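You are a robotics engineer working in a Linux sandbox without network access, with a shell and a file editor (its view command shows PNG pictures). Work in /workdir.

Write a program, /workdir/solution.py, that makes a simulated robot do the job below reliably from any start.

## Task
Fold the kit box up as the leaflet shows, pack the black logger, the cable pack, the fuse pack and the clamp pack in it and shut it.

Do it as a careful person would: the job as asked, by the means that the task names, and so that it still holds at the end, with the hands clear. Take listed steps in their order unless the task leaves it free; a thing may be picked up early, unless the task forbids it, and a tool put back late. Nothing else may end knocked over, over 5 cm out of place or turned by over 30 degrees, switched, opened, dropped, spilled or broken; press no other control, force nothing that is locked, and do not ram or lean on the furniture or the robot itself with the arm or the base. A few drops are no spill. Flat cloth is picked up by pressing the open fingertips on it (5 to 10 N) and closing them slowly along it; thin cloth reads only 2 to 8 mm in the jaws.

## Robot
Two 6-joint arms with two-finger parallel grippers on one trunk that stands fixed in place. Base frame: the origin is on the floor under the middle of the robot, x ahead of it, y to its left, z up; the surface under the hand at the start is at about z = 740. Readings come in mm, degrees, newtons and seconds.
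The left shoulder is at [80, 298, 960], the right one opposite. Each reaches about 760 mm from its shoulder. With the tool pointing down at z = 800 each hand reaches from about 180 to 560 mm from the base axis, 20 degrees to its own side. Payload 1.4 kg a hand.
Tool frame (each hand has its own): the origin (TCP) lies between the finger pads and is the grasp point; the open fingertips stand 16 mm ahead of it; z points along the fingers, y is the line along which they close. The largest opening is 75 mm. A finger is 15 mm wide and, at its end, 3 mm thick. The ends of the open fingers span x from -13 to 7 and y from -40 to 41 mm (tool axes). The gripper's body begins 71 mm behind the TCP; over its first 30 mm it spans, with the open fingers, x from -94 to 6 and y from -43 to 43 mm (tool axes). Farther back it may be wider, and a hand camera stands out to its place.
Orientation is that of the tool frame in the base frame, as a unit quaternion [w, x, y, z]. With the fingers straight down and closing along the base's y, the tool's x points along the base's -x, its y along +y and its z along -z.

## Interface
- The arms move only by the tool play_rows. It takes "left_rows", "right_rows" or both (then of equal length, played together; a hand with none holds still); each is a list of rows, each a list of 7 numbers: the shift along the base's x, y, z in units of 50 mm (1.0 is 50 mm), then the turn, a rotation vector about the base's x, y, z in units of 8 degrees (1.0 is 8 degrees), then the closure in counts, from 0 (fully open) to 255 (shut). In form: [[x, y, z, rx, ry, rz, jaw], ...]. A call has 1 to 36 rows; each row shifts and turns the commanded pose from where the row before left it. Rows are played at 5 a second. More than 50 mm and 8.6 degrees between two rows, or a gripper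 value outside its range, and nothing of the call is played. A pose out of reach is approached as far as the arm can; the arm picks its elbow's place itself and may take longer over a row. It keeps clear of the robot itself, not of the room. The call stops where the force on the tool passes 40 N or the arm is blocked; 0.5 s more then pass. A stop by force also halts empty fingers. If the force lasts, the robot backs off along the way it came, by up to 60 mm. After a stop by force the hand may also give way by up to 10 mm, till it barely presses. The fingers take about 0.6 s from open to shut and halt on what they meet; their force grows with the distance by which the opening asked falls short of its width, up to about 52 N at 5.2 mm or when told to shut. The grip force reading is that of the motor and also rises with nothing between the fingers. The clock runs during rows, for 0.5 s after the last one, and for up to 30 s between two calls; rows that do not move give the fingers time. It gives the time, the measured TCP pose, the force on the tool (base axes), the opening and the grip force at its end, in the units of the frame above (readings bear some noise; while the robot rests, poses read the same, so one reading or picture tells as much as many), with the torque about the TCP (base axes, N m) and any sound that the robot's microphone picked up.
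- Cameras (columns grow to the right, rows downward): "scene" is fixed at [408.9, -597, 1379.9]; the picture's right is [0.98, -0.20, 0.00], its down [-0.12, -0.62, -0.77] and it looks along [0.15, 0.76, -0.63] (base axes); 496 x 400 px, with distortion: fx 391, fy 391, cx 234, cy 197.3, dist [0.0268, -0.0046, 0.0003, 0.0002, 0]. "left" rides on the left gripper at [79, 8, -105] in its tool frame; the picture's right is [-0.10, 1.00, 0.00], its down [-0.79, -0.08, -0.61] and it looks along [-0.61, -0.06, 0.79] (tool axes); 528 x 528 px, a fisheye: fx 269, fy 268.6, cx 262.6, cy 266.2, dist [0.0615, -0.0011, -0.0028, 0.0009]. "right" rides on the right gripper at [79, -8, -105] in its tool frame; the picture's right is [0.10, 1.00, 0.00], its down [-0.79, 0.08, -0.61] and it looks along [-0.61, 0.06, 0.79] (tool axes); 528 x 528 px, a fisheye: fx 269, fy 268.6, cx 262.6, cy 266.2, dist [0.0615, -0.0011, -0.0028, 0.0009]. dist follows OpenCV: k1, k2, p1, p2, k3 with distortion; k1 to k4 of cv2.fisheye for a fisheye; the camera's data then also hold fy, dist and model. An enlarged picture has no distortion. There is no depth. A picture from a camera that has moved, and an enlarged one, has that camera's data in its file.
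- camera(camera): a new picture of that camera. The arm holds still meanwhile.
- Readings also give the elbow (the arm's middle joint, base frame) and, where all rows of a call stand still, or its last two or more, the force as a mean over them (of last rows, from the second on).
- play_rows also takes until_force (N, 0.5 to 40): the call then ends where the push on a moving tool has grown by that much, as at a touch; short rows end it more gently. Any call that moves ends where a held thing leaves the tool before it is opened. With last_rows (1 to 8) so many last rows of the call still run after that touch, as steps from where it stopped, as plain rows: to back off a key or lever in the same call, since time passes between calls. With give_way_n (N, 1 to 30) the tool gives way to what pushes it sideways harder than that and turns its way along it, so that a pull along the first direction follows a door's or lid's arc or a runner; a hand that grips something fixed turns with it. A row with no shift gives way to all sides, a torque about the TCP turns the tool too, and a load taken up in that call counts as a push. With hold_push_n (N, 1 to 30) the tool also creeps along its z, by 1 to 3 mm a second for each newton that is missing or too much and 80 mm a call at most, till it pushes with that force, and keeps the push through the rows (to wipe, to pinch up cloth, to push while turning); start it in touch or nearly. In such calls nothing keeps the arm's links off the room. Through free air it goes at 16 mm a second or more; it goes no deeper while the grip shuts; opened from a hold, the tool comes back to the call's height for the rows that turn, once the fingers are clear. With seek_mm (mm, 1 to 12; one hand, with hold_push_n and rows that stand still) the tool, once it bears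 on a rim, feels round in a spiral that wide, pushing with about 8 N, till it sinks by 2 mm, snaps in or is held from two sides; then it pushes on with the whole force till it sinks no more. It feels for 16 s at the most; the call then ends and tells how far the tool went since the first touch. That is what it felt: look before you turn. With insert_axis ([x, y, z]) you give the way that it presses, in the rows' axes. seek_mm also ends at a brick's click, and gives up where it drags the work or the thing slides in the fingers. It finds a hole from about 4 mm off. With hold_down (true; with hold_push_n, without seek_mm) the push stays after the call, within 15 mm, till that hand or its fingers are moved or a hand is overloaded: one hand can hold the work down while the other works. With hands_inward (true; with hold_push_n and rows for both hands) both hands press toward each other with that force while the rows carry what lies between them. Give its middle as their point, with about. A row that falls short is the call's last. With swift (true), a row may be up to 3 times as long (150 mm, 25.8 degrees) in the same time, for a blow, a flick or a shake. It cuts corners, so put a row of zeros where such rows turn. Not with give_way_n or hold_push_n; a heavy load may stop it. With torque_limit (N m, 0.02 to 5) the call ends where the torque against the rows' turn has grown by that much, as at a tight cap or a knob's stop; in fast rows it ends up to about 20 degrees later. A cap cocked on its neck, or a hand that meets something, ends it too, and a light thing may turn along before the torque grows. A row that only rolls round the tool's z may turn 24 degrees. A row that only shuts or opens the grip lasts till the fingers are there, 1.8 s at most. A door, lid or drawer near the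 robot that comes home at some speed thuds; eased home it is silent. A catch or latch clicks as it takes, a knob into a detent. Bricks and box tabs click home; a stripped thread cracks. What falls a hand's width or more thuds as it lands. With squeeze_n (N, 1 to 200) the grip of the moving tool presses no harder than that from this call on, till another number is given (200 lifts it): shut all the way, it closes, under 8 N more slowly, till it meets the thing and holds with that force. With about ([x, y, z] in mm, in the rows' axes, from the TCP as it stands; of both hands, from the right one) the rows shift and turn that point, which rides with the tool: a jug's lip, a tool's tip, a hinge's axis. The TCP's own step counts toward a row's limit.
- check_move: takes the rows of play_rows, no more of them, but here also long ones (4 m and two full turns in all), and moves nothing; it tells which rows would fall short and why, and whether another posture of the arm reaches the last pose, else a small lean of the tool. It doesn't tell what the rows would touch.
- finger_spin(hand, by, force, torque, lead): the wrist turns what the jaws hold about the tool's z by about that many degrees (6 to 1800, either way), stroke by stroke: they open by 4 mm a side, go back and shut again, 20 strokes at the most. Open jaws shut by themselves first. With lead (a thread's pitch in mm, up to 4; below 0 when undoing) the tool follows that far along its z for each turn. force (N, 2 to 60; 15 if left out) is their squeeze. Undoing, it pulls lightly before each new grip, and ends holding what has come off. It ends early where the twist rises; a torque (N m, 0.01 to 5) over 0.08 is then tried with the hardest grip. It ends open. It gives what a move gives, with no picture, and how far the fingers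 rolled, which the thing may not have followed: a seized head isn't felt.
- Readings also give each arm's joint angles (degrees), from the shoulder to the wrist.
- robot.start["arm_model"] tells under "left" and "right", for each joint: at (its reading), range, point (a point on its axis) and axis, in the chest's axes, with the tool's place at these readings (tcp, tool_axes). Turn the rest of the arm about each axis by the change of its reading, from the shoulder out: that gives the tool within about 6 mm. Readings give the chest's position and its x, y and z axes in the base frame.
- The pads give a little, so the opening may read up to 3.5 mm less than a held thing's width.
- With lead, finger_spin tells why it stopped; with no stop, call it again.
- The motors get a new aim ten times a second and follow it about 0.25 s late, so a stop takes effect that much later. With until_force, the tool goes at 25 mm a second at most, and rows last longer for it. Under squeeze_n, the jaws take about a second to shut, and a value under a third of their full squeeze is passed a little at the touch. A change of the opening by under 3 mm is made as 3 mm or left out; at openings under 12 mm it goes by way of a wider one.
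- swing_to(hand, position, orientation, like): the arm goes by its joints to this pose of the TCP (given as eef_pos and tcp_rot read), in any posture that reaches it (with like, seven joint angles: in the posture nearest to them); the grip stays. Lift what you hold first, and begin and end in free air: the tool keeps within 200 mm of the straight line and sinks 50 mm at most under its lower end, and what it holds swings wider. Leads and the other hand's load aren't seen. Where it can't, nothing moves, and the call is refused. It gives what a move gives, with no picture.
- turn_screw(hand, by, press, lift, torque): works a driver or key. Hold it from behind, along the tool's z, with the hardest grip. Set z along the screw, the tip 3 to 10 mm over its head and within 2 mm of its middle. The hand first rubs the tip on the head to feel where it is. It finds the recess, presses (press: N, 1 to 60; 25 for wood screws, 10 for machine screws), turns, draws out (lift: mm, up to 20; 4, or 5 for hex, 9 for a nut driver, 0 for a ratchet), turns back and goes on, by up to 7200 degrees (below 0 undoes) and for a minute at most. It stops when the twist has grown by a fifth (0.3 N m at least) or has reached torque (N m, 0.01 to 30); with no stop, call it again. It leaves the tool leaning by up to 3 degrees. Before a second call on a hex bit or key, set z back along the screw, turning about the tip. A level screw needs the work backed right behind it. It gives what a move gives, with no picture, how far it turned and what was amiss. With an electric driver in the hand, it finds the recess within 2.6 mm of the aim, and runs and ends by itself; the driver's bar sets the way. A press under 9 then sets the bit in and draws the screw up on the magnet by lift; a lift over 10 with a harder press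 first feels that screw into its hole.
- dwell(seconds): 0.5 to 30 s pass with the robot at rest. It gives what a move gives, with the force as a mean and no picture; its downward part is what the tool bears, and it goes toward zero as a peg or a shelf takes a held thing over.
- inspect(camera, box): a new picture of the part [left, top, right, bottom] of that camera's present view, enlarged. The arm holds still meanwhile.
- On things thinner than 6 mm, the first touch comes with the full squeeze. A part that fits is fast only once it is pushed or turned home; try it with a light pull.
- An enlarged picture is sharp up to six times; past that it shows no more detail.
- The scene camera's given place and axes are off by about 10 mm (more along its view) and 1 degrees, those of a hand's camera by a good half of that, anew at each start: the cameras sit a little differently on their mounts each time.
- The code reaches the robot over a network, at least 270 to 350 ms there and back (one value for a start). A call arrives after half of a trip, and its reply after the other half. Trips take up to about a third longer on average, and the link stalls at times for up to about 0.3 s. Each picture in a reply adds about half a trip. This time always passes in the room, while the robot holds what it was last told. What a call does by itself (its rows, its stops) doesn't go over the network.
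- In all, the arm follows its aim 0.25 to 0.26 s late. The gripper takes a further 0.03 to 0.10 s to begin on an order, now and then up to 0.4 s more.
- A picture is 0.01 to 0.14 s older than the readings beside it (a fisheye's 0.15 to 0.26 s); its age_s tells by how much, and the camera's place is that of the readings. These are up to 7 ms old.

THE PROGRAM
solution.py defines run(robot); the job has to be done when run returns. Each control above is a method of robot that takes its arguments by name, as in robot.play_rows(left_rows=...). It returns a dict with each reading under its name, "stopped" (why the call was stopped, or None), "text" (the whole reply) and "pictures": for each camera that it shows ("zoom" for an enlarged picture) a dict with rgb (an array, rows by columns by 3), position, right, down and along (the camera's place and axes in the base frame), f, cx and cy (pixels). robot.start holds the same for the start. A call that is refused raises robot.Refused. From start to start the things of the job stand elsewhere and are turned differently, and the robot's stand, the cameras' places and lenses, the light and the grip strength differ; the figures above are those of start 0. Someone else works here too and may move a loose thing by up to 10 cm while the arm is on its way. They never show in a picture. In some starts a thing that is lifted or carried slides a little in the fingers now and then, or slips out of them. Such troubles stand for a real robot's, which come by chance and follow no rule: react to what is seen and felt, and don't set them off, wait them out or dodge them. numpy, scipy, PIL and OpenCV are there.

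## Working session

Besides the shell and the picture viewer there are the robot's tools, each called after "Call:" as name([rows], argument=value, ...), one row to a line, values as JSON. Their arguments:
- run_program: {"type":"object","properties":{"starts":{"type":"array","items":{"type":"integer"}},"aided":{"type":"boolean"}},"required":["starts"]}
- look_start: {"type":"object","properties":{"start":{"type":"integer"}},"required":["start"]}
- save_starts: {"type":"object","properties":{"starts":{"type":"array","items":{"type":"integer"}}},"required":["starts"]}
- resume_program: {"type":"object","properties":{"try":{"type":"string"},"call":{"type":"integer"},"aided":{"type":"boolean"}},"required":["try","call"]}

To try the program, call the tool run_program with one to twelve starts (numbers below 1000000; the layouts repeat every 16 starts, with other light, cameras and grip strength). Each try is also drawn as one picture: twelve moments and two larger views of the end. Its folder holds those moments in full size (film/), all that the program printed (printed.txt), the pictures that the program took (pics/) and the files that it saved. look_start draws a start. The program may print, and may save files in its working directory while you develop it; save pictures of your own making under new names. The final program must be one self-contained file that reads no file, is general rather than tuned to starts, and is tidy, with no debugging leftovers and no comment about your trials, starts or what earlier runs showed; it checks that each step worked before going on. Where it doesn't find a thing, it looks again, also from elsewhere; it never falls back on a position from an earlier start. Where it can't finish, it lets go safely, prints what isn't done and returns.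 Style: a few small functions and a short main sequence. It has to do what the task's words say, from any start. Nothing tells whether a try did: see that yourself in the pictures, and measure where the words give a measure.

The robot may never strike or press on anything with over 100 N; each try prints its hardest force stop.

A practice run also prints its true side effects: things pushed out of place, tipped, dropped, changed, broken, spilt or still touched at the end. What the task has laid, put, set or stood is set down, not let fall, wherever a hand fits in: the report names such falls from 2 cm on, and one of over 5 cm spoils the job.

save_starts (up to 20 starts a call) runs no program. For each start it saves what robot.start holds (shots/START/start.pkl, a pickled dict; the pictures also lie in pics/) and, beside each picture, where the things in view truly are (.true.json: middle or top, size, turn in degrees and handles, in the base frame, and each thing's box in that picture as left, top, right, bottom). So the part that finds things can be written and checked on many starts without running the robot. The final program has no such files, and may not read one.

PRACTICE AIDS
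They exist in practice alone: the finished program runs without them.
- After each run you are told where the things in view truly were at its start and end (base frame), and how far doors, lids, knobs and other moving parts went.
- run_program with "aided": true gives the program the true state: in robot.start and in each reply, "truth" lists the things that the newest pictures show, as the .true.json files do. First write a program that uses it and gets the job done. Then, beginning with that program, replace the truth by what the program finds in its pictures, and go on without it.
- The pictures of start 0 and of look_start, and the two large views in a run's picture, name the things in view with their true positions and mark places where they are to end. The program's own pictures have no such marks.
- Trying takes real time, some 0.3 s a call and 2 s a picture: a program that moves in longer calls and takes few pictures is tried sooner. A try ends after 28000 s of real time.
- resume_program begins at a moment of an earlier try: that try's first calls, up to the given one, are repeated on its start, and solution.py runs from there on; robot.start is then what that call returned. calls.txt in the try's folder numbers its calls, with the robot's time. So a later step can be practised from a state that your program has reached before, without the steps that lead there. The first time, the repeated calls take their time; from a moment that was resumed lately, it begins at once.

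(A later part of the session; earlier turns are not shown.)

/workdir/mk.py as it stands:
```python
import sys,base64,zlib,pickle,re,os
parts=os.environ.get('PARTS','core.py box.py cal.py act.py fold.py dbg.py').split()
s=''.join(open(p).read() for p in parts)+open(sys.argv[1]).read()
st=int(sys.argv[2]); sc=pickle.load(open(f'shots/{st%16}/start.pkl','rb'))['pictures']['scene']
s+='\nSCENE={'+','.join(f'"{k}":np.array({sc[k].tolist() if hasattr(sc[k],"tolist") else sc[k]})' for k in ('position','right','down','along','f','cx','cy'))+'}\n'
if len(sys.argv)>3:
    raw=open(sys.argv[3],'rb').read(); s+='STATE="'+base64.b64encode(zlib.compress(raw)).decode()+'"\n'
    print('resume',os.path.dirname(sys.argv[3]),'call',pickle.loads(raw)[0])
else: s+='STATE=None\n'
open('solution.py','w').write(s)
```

```bash
cd /workdir && ls && wc -l core.py box.py cal.py act.py fold.py dbg.py mk.py && cat core.py
```

```text
a1.py
a10.py
a11.py
a12.py
a13.py
a14.py
a15.py
a16.py
a17.py
a18.py
a2.py
a3.py
a4.py
a5.py
a6.py
a7.py
a8.py
a9.py
act.py
act_v1.py
box.py
cal.pkl
cal.py
core.py
core_old.py
dbg.py
e1.py
e10.py
e11.py
e12.py
e13.py
e14.py
e15.py
e16.py
e17.py
e18.py
e19.py
e2.py
e20.py
e21.py
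e22.py
e23.py
e24.py
e25.py
e26.py
e27.py
e28.py
e29.py
e3.py
e30.py
e31.py
e32.py
e33.py
e34.py
e35.py
e4.py
e5.py
e6.py
e7.py
e8.py
e9.py
fold.py
fold_v1.py
fold_v2.py
kin.py
lay.py
lib0.py
mk.py
mont.py
off.py
pics
pinch_old.py
runs
shots
solution.py
start0
v
vis0.py
  326 core.py
  211 box.py
   87 cal.py
   93 act.py
  250 fold.py
   88 dbg.py
   10 mk.py
 1065 total
import cv2
import numpy as np
from scipy.ndimage import map_coordinates
from scipy.spatial.transform import Rotation

TABLE = 740.0
HANDS = ("left", "right")
X, Y, Z = np.eye(3)
DOWN = np.diag([-1.0, 1.0, -1.0])
TIP = 16.0
OPEN = 75.0


class Trouble(Exception):
    """A step could not be done."""


# ---------------------------------------------------------------- geometry

def vec(*v):
    return np.array(v, float)


def unit(v):
    return np.asarray(v, float) / np.linalg.norm(v)


def sin(a):
    return np.sin(np.radians(a))


def cos(a):
    return np.cos(np.radians(a))


def rot(v):
    """Rotation matrix of a rotation vector in degrees."""
    return cv2.Rodrigues(np.radians(np.asarray(v, float)))[0]


def rotvec(R):
    return np.degrees(cv2.Rodrigues(np.ascontiguousarray(R))[0].ravel())


def frame(p=(0, 0, 0), R=np.eye(3)):
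    T = np.eye(4)
    T[:3, :3], T[:3, 3] = R, p
    return T


def inverse(T):
    return frame(-T[:3, :3].T @ T[:3, 3], T[:3, :3].T)


def apply(T, P):
    return np.asarray(P, float) @ T[:3, :3].T + T[:3, 3]


def turn_about(point, v):
    R = rot(v)
    return frame(point - R @ point, R)


def nudge(x):
    return frame(x[:3], rot(x[3:6]))


def gap(A, B):
    """Shift and turn that take frame A to frame B."""
    return np.r_[B[:3, 3] - A[:3, 3], rotvec(B[:3, :3] @ A[:3, :3].T)]


def blend(A, B, t):
    d = gap(A, B) * t
    return frame(A[:3, 3] + d[:3], rot(d[3:]) @ A[:3, :3])


def tool(point, along, camera_side, at=(0, 0, 0)):
    """Fingertip frame that points `along` and has its own point `at` on `point`."""
    z = unit(along)
    x = unit(camera_side - z * (z @ camera_side))
    R = np.c_[x, np.cross(z, x), z]
    return frame(point - R @ np.asarray(at, float), R)


def minimise(misses, x):
    """Least squares that gives little weight to misses of more than a few units."""
    for scale in (100, 10, 3):
        r = misses(x)
        J = np.stack([misses(x + 0.02 * e) - r for e in np.eye(len(x))], 1) / 0.02
        step = np.zeros(len(x))
        for _ in range(5):
            w = 1 / (1 + ((r + J @ step) / scale) ** 2)
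            step = -np.linalg.solve(J.T @ (J * w[:, None]), J.T @ (w * r))
        x = x + step
    return x


# ---------------------------------------------------------------- arms

class Arm:
    """Kinematics of one arm. All its frames have their origin between the fingertips."""

    SLIP = vec(0.47, 0.6, 1.0, 1.2, 1.05, 0.8)
    SAG = vec(0, 0.3, 0, 0.1, 0, 0)
    STIFF = np.radians(vec(88, 88, 88, 16, 16, 16))
    PLAY = 0.11

    def __init__(self, name, start):
        model, chest = start["arm_model"][name], vec(*start["chest position"])
        used = [0, 1, 3, 4, 5, 6]
        self.name = name
        self.home = np.array(model["at"])[used]
        self.limits = np.array(model["range"])[used] + [2.5, -2.5]
        self.points = np.array(model["point"])[used] + chest
        self.axes = np.array([unit(model["axis"][j]) for j in used])
        axes = np.array(model["tool_axes"])
        self.rest = tool(chest + model["tcp"], axes[2], axes[0], (0, 0, -TIP))
        self.offsets = np.zeros(6)
        self.push = np.zeros(3)
        self.read(start)
        self.aim = self.q.copy()
        self.jaw = self.width
        self.mount = inverse(self.forward(self.q)) @ camera_frame(start["pictures"][name])

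    def read(self, reply):
        self.q = np.array(reply[self.name + "_joint angles"])[[0, 1, 3, 4, 5, 6]]
        self.width = reply[self.name + "_gripper_width"]
        self.force = vec(*reply[self.name + "_contact_force"])

    def chain(self, q):
        T, points, axes = np.eye(4), [], []
        for point, axis, angle in zip(self.points, self.axes, q - self.home):
            points.append(apply(T, point))
            axes.append(T[:3, :3] @ axis)
            T = T @ turn_about(point, axis * angle)
        return T @ self.rest, np.array(points), np.array(axes)

    def forward(self, q):
        return self.chain(q)[0]

    def jacobian(self, q):
        T, points, axes = self.chain(q)
        return T, np.vstack([np.radians(np.cross(axes, T[:3, 3] - points)).T, axes.T])

    def lead(self):
        """How much of each joint's friction its command takes up, and which way."""
        return np.clip((self.aim + self.SAG - self.q) / self.friction(self.q), -1, 1)

    def link_angles(self):
        """Joint angles of the links: the readings less the play in the gears."""
        return self.q - self.PLAY * self.lead()

    def pose(self):
        return self.forward(self.link_angles() + self.offsets)

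    def solve(self, T, q):
        """Joint readings near q that put the fingertips at T, and the miss in mm."""
        weight = vec(1, 1, 1, 2, 2, 2)
        for _ in range(40):
            now, J = self.jacobian(q + self.offsets)
            miss, J = gap(now, T) * weight, J * weight[:, None]
            stuck = np.zeros(6, bool)
            for _ in range(2):
                K = J * ~stuck
                step = np.linalg.solve(K.T @ K + 0.02 * np.eye(6), K.T @ miss)
                stuck = ((q <= self.limits[:, 0]) & (step < 0)) | ((q >= self.limits[:, 1]) & (step > 0))
                if not stuck.any():
                    break
            q = np.clip(q + step * min(1, 15 / max(abs(step).max(), 1e-9)), *self.limits.T)
            if abs(step).max() < 0.02:
                break
        return q, np.linalg.norm(gap(self.forward(q + self.offsets), T) * weight)

    def posture(self, T):
        """Joint readings for T, found from the usual elbow-up posture."""
        d = T[:3, 3] - self.points[0]
        swing = np.degrees(np.arctan2(d[1], d[0])) * self.axes[0, 2]
        return self.solve(T, vec(swing, 35, 85, 55, 90, 0))

    def path(self, stops, step, turn):
        """Joint readings, jaw opening and push for each row along the stops.

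        A hand that is pressing goes on from where it was sent, since its links are bent."""
        if not self.push.any():
            self.plan = self.q
            self.way = self.lead()
        q, T, jaw, push = self.plan, self.forward(self.plan + self.offsets), self.jaw, self.push
        rows = []
        for stop in stops:
            d = gap(T, stop.pose)
            n = max(1, int(np.ceil(max(np.linalg.norm(d[:3]) / step, np.linalg.norm(d[3:]) / turn))))
            q0, q1 = q, self.posture(stop.pose)[0] if stop.free else None
            jaw0, jaw = jaw, jaw if stop.jaw is None else stop.jaw
            if stop.free:
                n = max(n, int(abs(q1 - q0).max() / 7) + 1)
            for t in np.arange(1, n + 1) / n:
                q = q0 + t * (q1 - q0) if stop.free else self.solve(blend(T, stop.pose, t), q)[0]
                rows.append((q, jaw0 + t * (jaw - jaw0), push + t * (stop.push - push)))
            T, push = stop.pose, stop.push
        self.push = push
        return rows

    def friction(self, q):
        """How far each joint's command has to lead it. The shoulder's friction grows with the reach."""
        points = self.chain(q)[1]
        return self.SLIP + vec(0, np.linalg.norm((points[4] - points[1])[:2]) / 330, 0, 0, 0, 0)

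    def aims(self, path):
        """Joint commands that lead the wanted angles by the joints' friction and load."""
        out = []
        for q, jaw, push in path:
            moving = abs(q - self.plan) > 0.1
            self.way = np.where(moving, np.sign(q - self.plan), self.way * 0.7)
            self.plan = np.where(moving, q, self.plan)
            torque = np.degrees(self.jacobian(q)[1][:3].T @ push) / 1000
            lead = np.where(moving | (abs(torque) < 0.02), self.way, np.tanh(torque / self.STIFF))
            out.append((q - self.SAG + lead * self.friction(q) + torque / self.STIFF, jaw))
        return out

    def rows(self, aims):
        """Rows for play_rows, split where one would be too long."""
        tcp, out = frame((0, 0, -TIP)), []
        for q, jaw in aims:
            d = gap(self.forward(self.aim) @ tcp, self.forward(q) @ tcp)
            n = int(max(np.linalg.norm(d[:3]) / 49, np.linalg.norm(d[3:]) / 8.4)) + 1
            counts = float(np.clip(255 * (1 - jaw / OPEN), 0, 255))
            out.append([[*map(float, d / n / [50, 50, 50, 8, 8, 8]), counts]] * n)
            self.aim, self.jaw = q, jaw
        return out


class Stop:
    """A place on a hand's way: its frame, jaw opening and the force that it exerts there."""

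    def __init__(self, pose, jaw=None, push=(0, 0, 0), free=False):
        self.pose, self.jaw, self.push, self.free = pose, jaw, np.asarray(push, float), free


class Body:
    """Both arms and the calls that move them."""

    def __init__(self, robot):
        self.robot = robot
        self.arms = {h: Arm(h, robot.start) for h in HANDS}
        self.reply = robot.start

    def play(self, aims, **options):
        count = max(len(a) for a in aims.values())
        groups = {h: self.arms[h].rows(a + a[-1:] * (count - len(a))) for h, a in aims.items()}
        rows = {h: [] for h in aims}
        for i in range(count):
            n = max(len(g[i]) for g in groups.values())
            for h, g in groups.items():
                rows[h] += [[v * len(g[i]) / n for v in g[i][0][:6]] + g[i][0][6:]] * n
        total = len(next(iter(rows.values())))
        for i in range(0, total, 36):
            self.reply = self.robot.play_rows(**{h + "_rows": r[i:i + 36] for h, r in rows.items()}, **options)
            for arm in self.arms.values():
                arm.read(self.reply)
            if self.reply["stopped"]:
                for arm in self.arms.values():
                    arm.aim, arm.push = arm.q.copy(), np.zeros(3)
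                return False
        return True

    def move(self, ways, step=30, turn=6, rest=1, **options):
        """Take each named hand along its stops. False where the robot stopped early."""
        aims = {h: self.arms[h].aims(self.arms[h].path(stops, step, turn)) for h, stops in ways.items()}
        return self.play({h: a + a[-1:] * rest for h, a in aims.items()}, **options)

    def resync(self, hand):
        """Command the pose that the hand has, so that its command is known exactly."""
        arm = self.arms[hand]
        arm.aim, arm.push, tcp = arm.q, np.zeros(3), arm.forward(arm.q) @ frame(-Z * TIP)
        self.reply = self.robot.swing_to(hand=hand, position=tcp[:3, 3].tolist(), like=self.reply[hand + "_joint angles"],
                                         orientation=np.roll(Rotation.from_matrix(tcp[:3, :3]).as_quat(), 1).tolist())
        arm.read(self.reply)

    def picture(self, hand):
        arm = self.arms[hand]
        shot = dict(self.robot.camera(camera=hand)["pictures"][hand])
        shot.update(hand=hand, q=arm.link_angles(), width=arm.width)
        return shot

    def eye(self, shot):
        """Where the hand camera stood for this picture."""
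        arm = self.arms[shot["hand"]]
        return arm.forward(shot["q"] + arm.offsets) @ arm.mount


# ---------------------------------------------------------------- pictures

def camera_frame(shot):
    return tool(vec(*shot["position"]), vec(*shot["along"]), vec(*shot["right"]))


def project(shot, P):
    """Pixels of points that are given in the camera's own frame."""
    r = np.hypot(P[..., 0], P[..., 1]) + 1e-9
    t = np.arctan2(r, P[..., 2])
    s = t * np.polyval(np.r_[np.array(shot["dist"])[::-1], 1], t * t) / r
    return np.stack([shot["cx"] + shot["f"] * P[..., 0] * s, shot["cy"] + shot["fy"] * P[..., 1] * s], -1)


def sample(image, xy):
    return map_coordinates(image, [xy[..., 1], xy[..., 0]], order=1)


def balanced(shot):
    """The picture scaled so that the table reads white."""
    rgb = shot["rgb"].astype("f4")
    level = rgb.sum(2)
    bright = rgb[level >= np.percentile(level, 80)]
    tint = (bright[:, 0] - bright[:, 2]) / bright.sum(1)
    return rgb / np.median(bright[tint <= np.percentile(tint, 30)], 0)


def top_view(shot, eye, xs, ys, height=0):
    """The picture laid out on a level plane (rows along x, columns along y), and where it is valid."""
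    P = np.stack([*np.meshgrid(xs, ys, indexing="ij"), np.full((len(xs), len(ys)), TABLE + height)], -1)
    xy = project(shot, apply(inverse(eye), P)).astype("f4")
    inside = (np.hypot(*np.moveaxis(xy - [shot["cx"], shot["cy"]], -1, 0)) < 290) & (xy.min(2) > 1) & (xy.max(2) < 526)
    return cv2.remap(balanced(shot), xy[..., 0], xy[..., 1], cv2.INTER_LINEAR), inside
```

```bash
cd /workdir && cat box.py
```

```text
# ---------------------------------------------------------------- the box

CARD = 3.0
NEAR, FAR = -1, 1


def both_halves(half):
    return half + [(-x, y) for x, y in half[::-1]]


def panel_table():
    """For each panel: its parent, the way out from its crease, the crease's distance, its outline."""
    panels = {
        "base": (None, Y, 0, both_halves([(91.4, 86.5), (91.4, -86.5)])),
        "front": ("base", Y, 86.5, both_halves([(93.1, 135.6), (93.1, 86.5)])),
        "top": ("front", Y, 135.6, both_halves([(89.2, 142.5), (93.1, 135.6)])),
        "inner": ("top", Y, 142.5, both_halves([(32, 189.9), (35, 193.2), (65, 193.2), (68, 189.9), (86.1, 189.9),
                                                (89, 142.5)])),
        "back": ("base", -Y, 86.5, both_halves([(92, -86.5), (92, -135.5)])),
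        "lid": ("back", -Y, 135.5, both_halves([(88, -135.5), (88, -298.6)])),
        "flap": ("lid", -Y, 298.6, both_halves([(83.2, -298.6), (70.7, -341.2)]))}
    for s in (NEAR, FAR):
        for name, parent, out, crease, outline in (
                ("side", "base", X * s, 91.4, [(91.4, 84.3), (140.8, 84.3), (140.8, -84.3), (91.4, -84.3)]),
                ("front ear", ("side", s), Y, 83.2, [(95, 143.9), (128.8, 143.9), (139, 123.7), (139, 83.2), (95, 83.2)]),
                ("back ear", ("side", s), -Y, 83.2,
                 [(95.3, -83.2), (139.1, -83.2), (139.1, -120.6), (129.3, -140), (95.3, -140)]),
                ("wing", "lid", X * s, 87, [(87, -142.3), (96, -144), (104, -149.7), (114.4, -162), (128.6, -186.9),
                                            (128.6, -277.5), (87, -293.8)])):
            panels[name, s] = (parent, out, crease, [(x * s, y) for x, y in outline][::s])
    return panels


PANELS = panel_table()


def rim(outline):
    """Points round an outline on both faces of the card, and a millimetre along the rim from each."""
    corners, points = np.array(outline, float), []
    for a, b in zip(corners, np.roll(corners, -1, 0)):
        n = int(np.linalg.norm(b - a) / 7) + 1
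        points += [(p, p + unit(b - a)) for p in a + np.outer((np.arange(n) + 0.5) / n, b - a)]
    points = np.array(points)
    return np.stack([np.dstack([points, np.full(points.shape[:2], z)]) for z in (0, CARD)], 1)


RIMS = {name: rim(panel[3]) for name, panel in PANELS.items()}
CUTS = np.cumsum([len(r) for r in RIMS.values()])[:-1]


class Box:
    """Where the box stands and how far each crease is bent.

    Its own x runs away from the robot and its y toward the front wall. Points are named by
    where they lie on the flat blank."""

    def __init__(self, pose, angles=None):
        self.pose = pose
        self.angles = dict(angles or dict.fromkeys(PANELS, 0.0))

    def bent(self, angles):
        return Box(self.pose, {**self.angles, **angles})

    def frames(self):
        frames = {None: self.pose}
        for name, (parent, out, crease, _) in PANELS.items():
            axis = vec(out[1], -out[0], 0)
            frames[name] = frames[parent] @ turn_about(out * crease + Z * CARD / 2, axis * self.angles[name])
        return frames

    def at(self, x, y, z, panel="base"):
        return apply(self.frames()[panel], (x, y, z))

    def way(self, x, y, z, panel="base"):
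        return self.frames()[panel][:3, :3] @ vec(x, y, z)

    def rims(self):
        frames = self.frames()
        return np.concatenate([apply(frames[name], RIMS[name]) for name in PANELS])

    def changed(self, x, creases):
        return Box(self.pose @ nudge(x), {**self.angles, **{c: self.angles[c] + d for c, d in zip(creases, x[6:])}})


def silhouette(pixels, shape, scale=1.0):
    mask = np.zeros(shape, "u1")
    for part in np.split(np.round(pixels[:, :, 0] * scale * 8).astype("i4"), CUTS):
        for face in (0, 1):
            cv2.fillPoly(mask, [np.ascontiguousarray(part[:, face])], 1, shift=3)
    return mask


def in_lens(shot, xy):
    return (np.hypot(xy[..., 0] - shot["cx"], xy[..., 1] - shot["cy"]) < 288) & (xy.min(-1) > 1) & (xy.max(-1) < 526)


def card_votes(rgb):
    """1 for bare card, -1 for what is plainly something else, 0 where it is too dark to tell."""
    red, green, blue = np.moveaxis(rgb, -1, 0)
    brown = ((red - blue) > 0.11 * rgb.sum(-1)) & (red > green) & (blue > 0.3 * red)
    return np.where(brown, 1.0, -1.0).astype("f4") * (rgb.max(-1) > 0.33)


def overlap(shot, eye, box):
    """How well the model covers the card in a picture."""
    if "votes" not in shot:
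        shot["votes"] = cv2.resize(card_votes(balanced(shot)), None, fx=0.5, fy=0.5, interpolation=cv2.INTER_AREA)
    pixels = project(shot, apply(inverse(eye), box.rims())) - 0.5
    return float((silhouette(pixels, shot["votes"].shape, 0.5) * shot["votes"]).sum())


def edge_misses(shot, pixels, reach):
    """For the model's silhouette: which rim points make it, their normals, and how far off the real edge lies."""
    rgb = balanced(shot)
    brown, light = cv2.GaussianBlur(rgb[..., 0] - rgb[..., 2], (0, 0), 0.7), rgb.mean(2)
    mask, along = silhouette(pixels, light.shape).astype("f4"), pixels[:, 0, 1] - pixels[:, 0, 0]
    out = along[:, ::-1] * [1, -1] / (np.linalg.norm(along, axis=1)[:, None] + 1e-9)
    middle = pixels[:, :, 0].mean(1)
    out *= np.sign(sample(mask, middle - 7 * out) - sample(mask, middle + 7 * out) + 1e-3)[:, None]
    i, face = np.arange(len(out)), (((pixels[:, 1, 0] - pixels[:, 0, 0]) * out).sum(1) > 0).astype(int)
    xy = pixels[i, face, 0]
    edge = in_lens(shot, xy) & (sample(mask, xy + 2 * out) + sample(mask, xy + 6 * out) < 0.5)
    edge &= (sample(mask, xy - 4 * out) > 0.5) & (np.linalg.norm(along, axis=1) > 0.15)
    s = np.arange(-reach - 4, reach + 4.1, 0.5)
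    line = xy[:, None] + s[:, None] * out[:, None]
    profile = sample(brown, line)
    drop = (profile[:, 6:-10] - profile[:, 10:-6]) * (sample(light, line)[:, 16:] > 0.4)
    k = drop[:, 1:-1].argmax(1) + 1
    a, b, c = drop[i, k - 1], drop[i, k], drop[i, k + 1]
    miss = s[8:-8][k] + 0.25 * np.clip((a - c) / (a - 2 * b + c - 1e-9), -1, 1)
    use = edge & (b > 0.06)
    return (i[use], face[use], 0), out[use], miss[use], int(edge.sum())


def fit_edges(views, box, creases, doubt, reaches):
    """Fit the box's place and these creases to its edges. `doubt` is how far each may be off.

    Gives the box, the number of rim points that met an edge and of those in view, and the covariance."""
    total, prior = np.zeros(len(doubt)), np.diag(1 / np.asarray(doubt, float) ** 2)
    for reach in np.repeat(reaches, 2):
        rims = [box.changed(x, creases).rims() for x in np.vstack([0 * total, 0.02 * np.eye(len(total))])]
        J, misses, in_view = [], [], 0
        for shot, eye in views:
            pixels = project(shot, apply(inverse(eye), np.array(rims)))
            index, out, miss, count = edge_misses(shot, pixels[0], reach)
            J.append(np.stack([((p[index] - pixels[0][index]) * out).sum(1) / 0.02 for p in pixels[1:]], 1))
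            misses.append(miss)
            in_view += count
        J, misses, x = np.vstack(J), np.concatenate(misses), 0 * total
        for _ in range(6):
            w = 1 / (1 + ((misses - J @ x) * 4 / reach) ** 2) ** 2
            x = np.linalg.solve(J.T @ (J * w[:, None]) + prior, J.T @ (w * misses) - prior @ total)
        box, total = box.changed(x, creases), total + x
    good = abs(misses - J @ x) < 1.2
    return box, int(good.sum()), in_view, np.linalg.inv(J[good].T @ J[good] / 0.4 ** 2 + prior)


def search(views, box, ranges, shift):
    """Bring the model near to what the pictures show by trying out places and angles."""
    def score(b):
        return sum(overlap(shot, eye, b) for shot, eye in views)

    expected = box.angles
    for size in (shift, shift / 2, 6, 3):
        for name, (low, high) in ranges.items():
            box = max((box.bent({name: a}) for a in np.linspace(low, high, int((high - low) / 4) + 2)),
                      key=lambda b: score(b) - 0.5 * abs(b.angles[name] - expected[name]))
        for axis in np.eye(6)[[0, 1, 5, 0, 1]] * [1, 1, 1, 1, 1, 0.35]:
            box = max((box.changed(axis * d, ()) for d in np.linspace(-size, size, 9)), key=score)
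    return box


def levelled(T):
    return frame((T[0, 3], T[1, 3], TABLE), rot(Z * yaw_of(T)))


def yaw_of(T):
    return np.degrees(np.arctan2(T[1, 0], T[0, 0]))


def track(body, box, shots, ranges=None):
    """Update the box from pictures. `ranges` bounds the creases that may have moved much."""
    views, ranges = [(shot, body.eye(shot)) for shot in shots], ranges or {}
    creases = [c for c in PANELS if c in ranges or abs(box.angles[c]) > 2]
    doubt = [50, 50, 0.3, 0.1, 0.1, 20] + [10 if c in ranges else 3 for c in creases]
    for shift in (16, 120):
        found, good, in_view, _ = fit_edges(views, search(views, box, ranges, shift), creases, doubt, (10, 6, 4))
        if good > max(25, 0.45 * in_view):
            box.pose, box.angles, box.fit = levelled(found.pose), found.angles, (good, in_view)
            return True
    box.fit = (good, in_view)
    return False


def find_blank(body, shots):
    """Rough place of the flat blank, from its brown shape on the table."""
    cell = 5
    xs, ys = np.arange(0, 900, cell), np.arange(-600, 700, cell)
    votes = np.zeros((len(xs), len(ys)), "f4")
    for shot in shots:
        rgb, inside = top_view(shot, body.eye(shot), xs, ys)
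        votes += card_votes(rgb) * inside
    best = (-np.inf,)
    for yaw in range(-180, 180, 3):
        shape = silhouette(Box(frame(R=rot(Z * yaw))).rims()[..., 1::-1] / cell + 75, (151, 151))
        score = cv2.filter2D(votes, -1, shape.astype("f4"), borderType=cv2.BORDER_CONSTANT)
        i, j = np.unravel_index(score.argmax(), score.shape)
        best = max(best, (score[i, j], xs[i], ys[j], yaw))
    return Box(frame((best[1], best[2], TABLE), rot(Z * best[3])))
```

```bash
cd /workdir && cat cal.py act.py dbg.py mk.py
```

```text
# ---------------------------------------------------------------- calibration

def fingertips(shots, mount):
    """Pixels of the two open fingertips, which stay dark in all of these pictures."""
    gray = np.max([balanced(s).mean(2) for s in shots], 0)
    found = []
    for x0, y0 in project(shots[0], apply(inverse(mount), FINGERTIPS)).astype(int) - 35:
        part = gray[y0:y0 + 85, x0:x0 + 70]
        level = (np.percentile(part[-12:], 10) + np.median(part[:30])) / 2
        dark = cv2.resize(part, None, fx=4, fy=4, interpolation=cv2.INTER_CUBIC) < level
        labels = cv2.connectedComponents(dark.astype("u1"))[1]
        rows, columns = np.nonzero(labels == np.bincount(labels[-1][labels[-1] > 0]).argmax())
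        found.append([x0 + (columns[rows < rows.min() + 8].mean() + 0.5) / 4 - 0.5, y0 + rows.min() / 4 - 0.5])
    return np.array(found)


FINGERTIPS = np.array([[6.5, -39.6, 0], [6.5, 39.6, 0]])


def whitening(seen, spread):
    """Weights for the miss of a camera's frame, from the spread of the blank's fit and the arm's own scatter."""
    J = np.stack([gap(np.eye(4), inverse(seen) @ nudge(0.01 * e) @ seen) for e in np.eye(6)], 1) / 0.01
    return np.linalg.cholesky(np.linalg.inv(J @ spread @ J.T + np.diag([1.0] * 3 + [0.2 ** 2] * 3))).T


def calibrate(body, shots, blank):
    """Fit joint offsets, camera mounts and the blank's place to pictures of the blank."""
    arms = [body.arms[h] for h in HANDS]
    tips = [fingertips([s for s in shots if s["hand"] == a.name], a.mount) for a in arms]
    lens = [next(s for s in shots if s["hand"] == a.name) for a in arms]
    views = [s for s in shots if s["count"] > 60]
    whiten = [whitening(s["seen"], s["spread"]) for s in views]
    prior = np.r_[np.tile([1, 2, 2, 3, 3, 3, 6, 6, 6, 0.6, 0.6, 0.6], 2), 1e3, 1e3, 1, 1e3]

    def place(x):
        return blank @ nudge(np.r_[x[24:27], 0, 0, x[27]])

    def misses(x):
        mounts = [a.mount @ nudge(x[12 * i + 6:]) for i, a in enumerate(arms)]
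        out = [x / prior]
        for i in (0, 1):
            out.append((project(lens[i], apply(inverse(mounts[i]), FINGERTIPS)) - tips[i]).ravel() / 0.4)
        for shot, W in zip(views, whiten):
            i = HANDS.index(shot["hand"])
            eye = arms[i].forward(shot["q"] + x[12 * i:12 * i + 6]) @ mounts[i]
            out.append(W @ gap(np.eye(4), inverse(place(x) @ shot["seen"]) @ eye))
        return np.concatenate(out)

    x = minimise(misses, np.zeros(28))
    left_over = misses(x)
    for i, arm in enumerate(arms):
        arm.offsets, arm.mount = x[12 * i:12 * i + 6], arm.mount @ nudge(x[12 * i + 6:])
    return place(x), left_over


def side_of(hand):
    return 1 if hand == "left" else -1


def parked(hand):
    return tool(vec(290, 270 * side_of(hand), 950), -Z, -X)


def survey(body):
    """Look at the flat blank from several sides and calibrate both arms on it."""
    shots = [dict(body.robot.start["pictures"][h], hand=h, q=body.arms[h].q) for h in HANDS]
    box = find_blank(body, shots)
    views = [(330, 130, 130, 0, 0, 75), (400, 20, 110, 25, 15, 20), (480, 100, 130, 30, -20, -50),
             (460, 200, 100, 5, 20, 40), (330, 210, 150, -10, -20, -70), (360, 60, 90, 15, -25, -20)]
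    body.move({h: [Stop(parked(h), OPEN)] for h in HANDS})
    for hand in HANDS:
        s = side_of(hand)
        for x, y, height, forward, sideways, roll in views:
            place = vec(x, y * s, TABLE + height)
            d = place - body.arms[hand].points[0]
            R = rot(Z * np.degrees(np.arctan2(d[1], d[0]))) @ rot((sideways * s, -forward, 0)) @ rot(Z * roll * s) @ DOWN
            body.move({hand: [Stop(frame(place, R), free=True)]}, step=45, turn=8, rest=2)
            shots.append(body.picture(hand))
        body.move({hand: [Stop(parked(hand), free=True)]}, step=45, turn=8)
    for shot in shots:
        eye = body.eye(shot)
        found, shot["count"], _, shot["spread"] = fit_edges([(shot, eye)], box, (), [30] * 3 + [6] * 3, (30, 18, 10, 5, 3))
        shot["seen"] = inverse(found.pose) @ eye
    box.pose, left_over = calibrate(body, shots, box.pose)
    pickle.dump(shots, open("shots.pkl", "wb"))
    print([s["count"] for s in shots], left_over[28:36], left_over[36:].reshape(-1, 6).std(0), [a.offsets for a in body.arms.values()])
    return box


# ---------------------------------------------------------------- handling

CLEAR = 110.0


def raised(T, height):
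    return frame(Z * height) @ T


def at_height(T, height):
    return raised(T, max(0, TABLE + height - T[2, 3]))


def placed(box, point, along, camera_side, at=(0, 0, 0)):
    """Fingertip frame given in the box's axes."""
    return box.pose @ tool(vec(*point), vec(*along), vec(*camera_side), at)


def way_to(body, hand, pose, jaw=None, height=CLEAR):
    """Stops that lead up, across and down to a pose."""
    now = body.arms[hand].pose()
    return [Stop(at_height(now, height)), Stop(at_height(pose, height), jaw, free=True), Stop(pose)]


def go(body, hand, pose, jaw=None, height=CLEAR):
    """Come down to a pose from above, and once more with the miss allowed for if it was large."""
    aim, stops = pose, way_to(body, hand, raised(pose, 16), jaw, height)
    for _ in range(2):
        body.move({hand: stops + [Stop(raised(aim, h)) for h in (8, 4, 1.5, 0)]}, step=40, turn=8)
        miss = gap(body.arms[hand].pose(), pose)[:3]
        if np.linalg.norm(miss) > 3.5 or VERBOSE: print('OFF', -miss, end=' ')
        if np.linalg.norm(miss) < 3.5:
            break
        aim = frame(miss.clip(-5, 5) * 0.8) @ aim
        stops = [Stop(raised(aim, 16))] * 2


VERBOSE=0
def park(body, *hands):
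    body.move({h: way_to(body, h, parked(h), OPEN) for h in hands}, step=45, turn=8)


def look(body, box, hand, ranges=None, over=(10, 0)):
    """Take the hand over the box and update the box from its picture."""
    body.move({hand: way_to(body, hand, placed(box, (*over, 140), -Z, -X), OPEN)}, step=45, turn=8, rest=2)
    return track(body, box, [body.picture(hand)], ranges)


def press(body, hand, pose, force, jaw):
    """Set the fingertips down at a pose and leave them pressing there."""
    go(body, hand, raised(pose, 8), jaw)
    body.move({hand: [Stop(pose), Stop(pose, push=-Z * force)]}, step=4, rest=2)


def lift_off(body, *hands):
    poses = {h: body.arms[h].pose() for h in hands}
    body.move({h: [Stop(T), Stop(raised(T, 60))] for h, T in poses.items()})


def reaching(body, hand, point, lean):
    """Fingertip frame on a point, with the hand leaning toward its shoulder."""
    out = unit((point - body.arms[hand].points[0]) * [1, 1, 0])
    return tool(point, out * sin(lean) - Z * cos(lean), -out)


def drag(body, box, goal):
    """Slide the flat blank to a new place under the fingertips of both hands."""
    spots = {"left": (-40, 112, CARD + 1), "right": (-40, -215, CARD + 1)}

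    def pose(hand, t):
        return reaching(body, hand, apply(blend(box.pose, goal, t), spots[hand]), 15)

    body.move({h: way_to(body, h, raised(pose(h, 0), 8), 0) for h in HANDS}, step=40, turn=8)
    body.move({h: [Stop(pose(h, 0)), Stop(pose(h, 0), push=-Z * 9)] for h in HANDS}, step=4)
    ways = {h: pose(h, 1)[:3, 3] - pose(h, 0)[:3, 3] for h in HANDS}
    count = int(max(np.linalg.norm(w) for w in ways.values()) / 7) + 2
    body.move({h: [Stop(pose(h, t), push=-Z * 9 + 5 * w / (np.linalg.norm(w) + 2)) for t in np.linspace(0, 1.05, count)]
               for h, w in ways.items()}, rest=2)
    lift_off(body, *HANDS)
    box.pose = goal


def hold(body, box, hand, x, y, force=20, lean=38):
    """Keep the blank still with a hand that leans away to its own side."""
    s = side_of(hand)
    pose = placed(box, (x, y, CARD + 1), (0.1, -sin(lean) * s, -cos(lean)), Y * s, (6, 0, 0))
    go(body, hand, raised(pose, 8), 30)
    body.move({hand: [Stop(pose)] + [Stop(pose, push=-Z * force * k) for k in (0.2, 0.5, 0.8, 1)]}, step=4)
    return Stop(pose, push=-Z * force)



import pickle, base64, zlib, traceback
np.set_printoptions(precision=1, suppress=True, linewidth=220)
class Spy:
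    def __init__(s, robot, n=0):
        s.told=set(); s.robot=robot; s.start=robot.start; s.Refused=robot.Refused; s.n=n; s.truth={}; s.log=[]; s.note(robot.start)
    def note(s,r):
        for t in r.get('truth',[]) or []: s.truth[t['name'].replace('kit box ','')]=dict(t,n=s.n)
    def __getattr__(s,k):
        f=getattr(s.robot,k)
        def g(**kw):
            s.n+=1; r=f(**kw); s.note(r)
            odd=[l[:130] for l in r['text'].split('\n') if l.strip() and not l.startswith(('left_','right_','clock','chest','taken','stops so far','left joints allow','right joints allow')) and l[:22] not in s.told and 'times; it has' not in l]
            s.told|={l[:22] for l in odd if not any(w in l for w in ('short','click','sound','stop','hear'))}
            if any('out of reach' in l for l in odd):
                s.far=s.__dict__.get('far',0)+1
                if s.far>3: raise SystemExit('OUT OF REACH '+str(odd))
            if odd: print('TEXT',s.n,odd,[k for k in r if 'sound' in k])
            return r
        return g
def checkpoint(name, body, state):
    spy=body.robot; body.robot=None; rep=body.reply; body.reply=None
    pickle.dump((spy.n,dump(body),dump(state)),open(f'ck_{name}.pkl','wb')); body.robot=spy; body.reply=rep
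    print('CHECKPOINT',name,spy.n)
def dump(o):
    if isinstance(o,dict): return {k:dump(v) for k,v in o.items()}
    if type(o).__name__ in ('Body','Arm','Box'): return ('OBJ',type(o).__name__,dump(o.__dict__))
    return o
def undump(o):
    if isinstance(o,dict): return {k:undump(v) for k,v in o.items()}
    if isinstance(o,tuple) and len(o)==3 and isinstance(o[0],str) and o[0]=='OBJ':
        c=globals()[o[1]]; x=c.__new__(c); x.__dict__.update(undump(o[2])); return x
    return o
def restore(robot):
    n,b,s=pickle.loads(zlib.decompress(base64.b64decode(STATE)))
    body=undump(b); body.robot=Spy(robot,n); body.reply=robot.start
    for a in body.arms.values(): a.__dict__.setdefault("push",np.zeros(3)); a.__dict__.setdefault("plan",a.q); a.__dict__.setdefault("way",np.zeros(6))
    return body,undump(s)
def peek(body,P,tag='',half=62):
    """scene zoom + true angles"""
    spy=body.robot
    sc=SCENE; d=np.array(P)-sc['position']; z=d@sc['along']; u=[sc['cx']+sc['f']*(d@sc['right'])/z,sc['cy']+sc['f']*(d@sc['down'])/z]
    h=half*sc['f']/z/0.4; u=[np.clip(u[0],h,495-h),np.clip(u[1],h*.8,399-h*.8)]
    spy.inspect(camera='scene',box=[int(u[0]-h),int(u[1]-h*.8),int(u[0]+h),int(u[1]+h*.8)])
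    angs(body,tag)
def angs(body,tag=''):
    T=body.robot.truth; k=T.get('kit box')
    print(f'[{body.robot.n}]',tag,k and (k['centre'],k['yaw'],k['tilt']),{n:t['now'] for n,t in T.items() if 'now' in t and abs(t['now'])>0.5})
def say(body,h,B,tag='',at=(0,0,0)):
    a=body.arms[h]; T=inverse(B)@a.pose()
    print(tag,h,'tip',apply(T,at),'z',np.round(T[:3,2],2).tolist(),'lag',a.aim-a.q,'F',a.force@B[:3,:3],'w',a.width)

def zoom(body,h,P,half=45):
    a=body.arms[h]; lens=dict(cx=262.6,cy=266.2,f=269,fy=268.6,dist=[0.0615,-0.0011,-0.0028,0.0009])
    u=project(lens,apply(inverse(a.pose()@a.mount),P))
    u=np.clip(u,half,527-half)
    return body.robot.inspect(camera=h,box=[int(u[0]-half),int(u[1]-half),int(u[0]+half),int(u[1]+half)])

def now(body,name):
    t=body.robot.truth.get(name,{'now':np.nan,'n':-1})
    return t['now'] if t['n']==body.robot.n else -1000-t['now']
def true_box(body):
    k=body.robot.truth['kit box']
    return frame((k['centre'][0],k['centre'][1],TABLE),rot(Z*(k['yaw']-180)))

TRUE={'front':'front wall','top':'wall top','inner':'inner wall','back':'back wall','lid':'lid','flap':'lid flap'}
for _s,_n in ((-1,'right'),(1,'left')):
    for _a,_b in (('side','side'),('front ear','front ear'),('back ear','back ear'),('wing','lid wing')): TRUE[_a,_s]=_n+' '+_b
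def short(c): return c if isinstance(c,str) else ''.join(w[0] for w in c[0].split())+'-+'[c[1]>0]
def show(body,box,tag=''):
    T=body.robot.truth; k=T.get('kit box'); n=body.robot.n
    t=lambda c:(lambda e:'?' if e is None else '%.0f%s'%(e['now'],'' if e['n']>=n-1 else '~'))(T.get(TRUE[c]))
    print(f'[{n}]',tag,'%.1f %.1f %.1f'%(*box.pose[:2,3],yaw_of(box.pose)),getattr(box,'fit',''),k and (k['centre'][:2],(k['yaw']+360)%360-180,k['tilt']),
          ' '.join('%s=%.0f/%s'%(short(c),box.angles[c],t(c)) for c in TRUE if abs(box.angles[c])>1 or abs(T.get(TRUE[c],{'now':0})['now'])>1))
def trues(body,tag=''):
    T=body.robot.truth; k=T.get('kit box'); n=body.robot.n
    print(f'[{n}]',tag,k and (k['centre'],(k['yaw']+360)%360-180,k['tilt']),' '.join('%s=%.0f%s'%(short(c),T[TRUE[c]]['now'],'' if T[TRUE[c]]['n']>=n-1 else '~') for c in TRUE if abs(T.get(TRUE[c],{'now':0})['now'])>1))
_picture=Body.picture
def _saving(self,hand):
    shot=_picture(self,hand)
    if isinstance(self.robot,Spy): pickle.dump((shot,self.eye(shot),dict(self.robot.truth)),open('shot_%03d.pkl'%self.robot.n,'wb'))
    return shot
Body.picture=_saving
def tell(body,box,h,tag=''):
    a=body.arms[h]; T=inverse(box.pose)@a.pose()
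    print(tag,'(%.0f %.0f %.0f) w%.1f F(%.0f %.0f %.0f)'%(*T[:3,3],a.width,*(a.force@box.pose[:3,:3])),body.reply.get('stopped') or '',end='| ')
def snap(body,tag=''):
    body.robot.camera(camera='scene'); trues(body,tag)
import sys,base64,zlib,pickle,re,os
parts=os.environ.get('PARTS','core.py box.py cal.py act.py fold.py dbg.py').split()
s=''.join(open(p).read() for p in parts)+open(sys.argv[1]).read()
st=int(sys.argv[2]); sc=pickle.load(open(f'shots/{st%16}/start.pkl','rb'))['pictures']['scene']
s+='\nSCENE={'+','.join(f'"{k}":np.array({sc[k].tolist() if hasattr(sc[k],"tolist") else sc[k]})' for k in ('position','right','down','along','f','cx','cy'))+'}\n'
if len(sys.argv)>3:
    raw=open(sys.argv[3],'rb').read(); s+='STATE="'+base64.b64encode(zlib.compress(raw)).decode()+'"\n'
    print('resume',os.path.dirname(sys.argv[3]),'call',pickle.loads(raw)[0])
else: s+='STATE=None\n'
open('solution.py','w').write(s)
```

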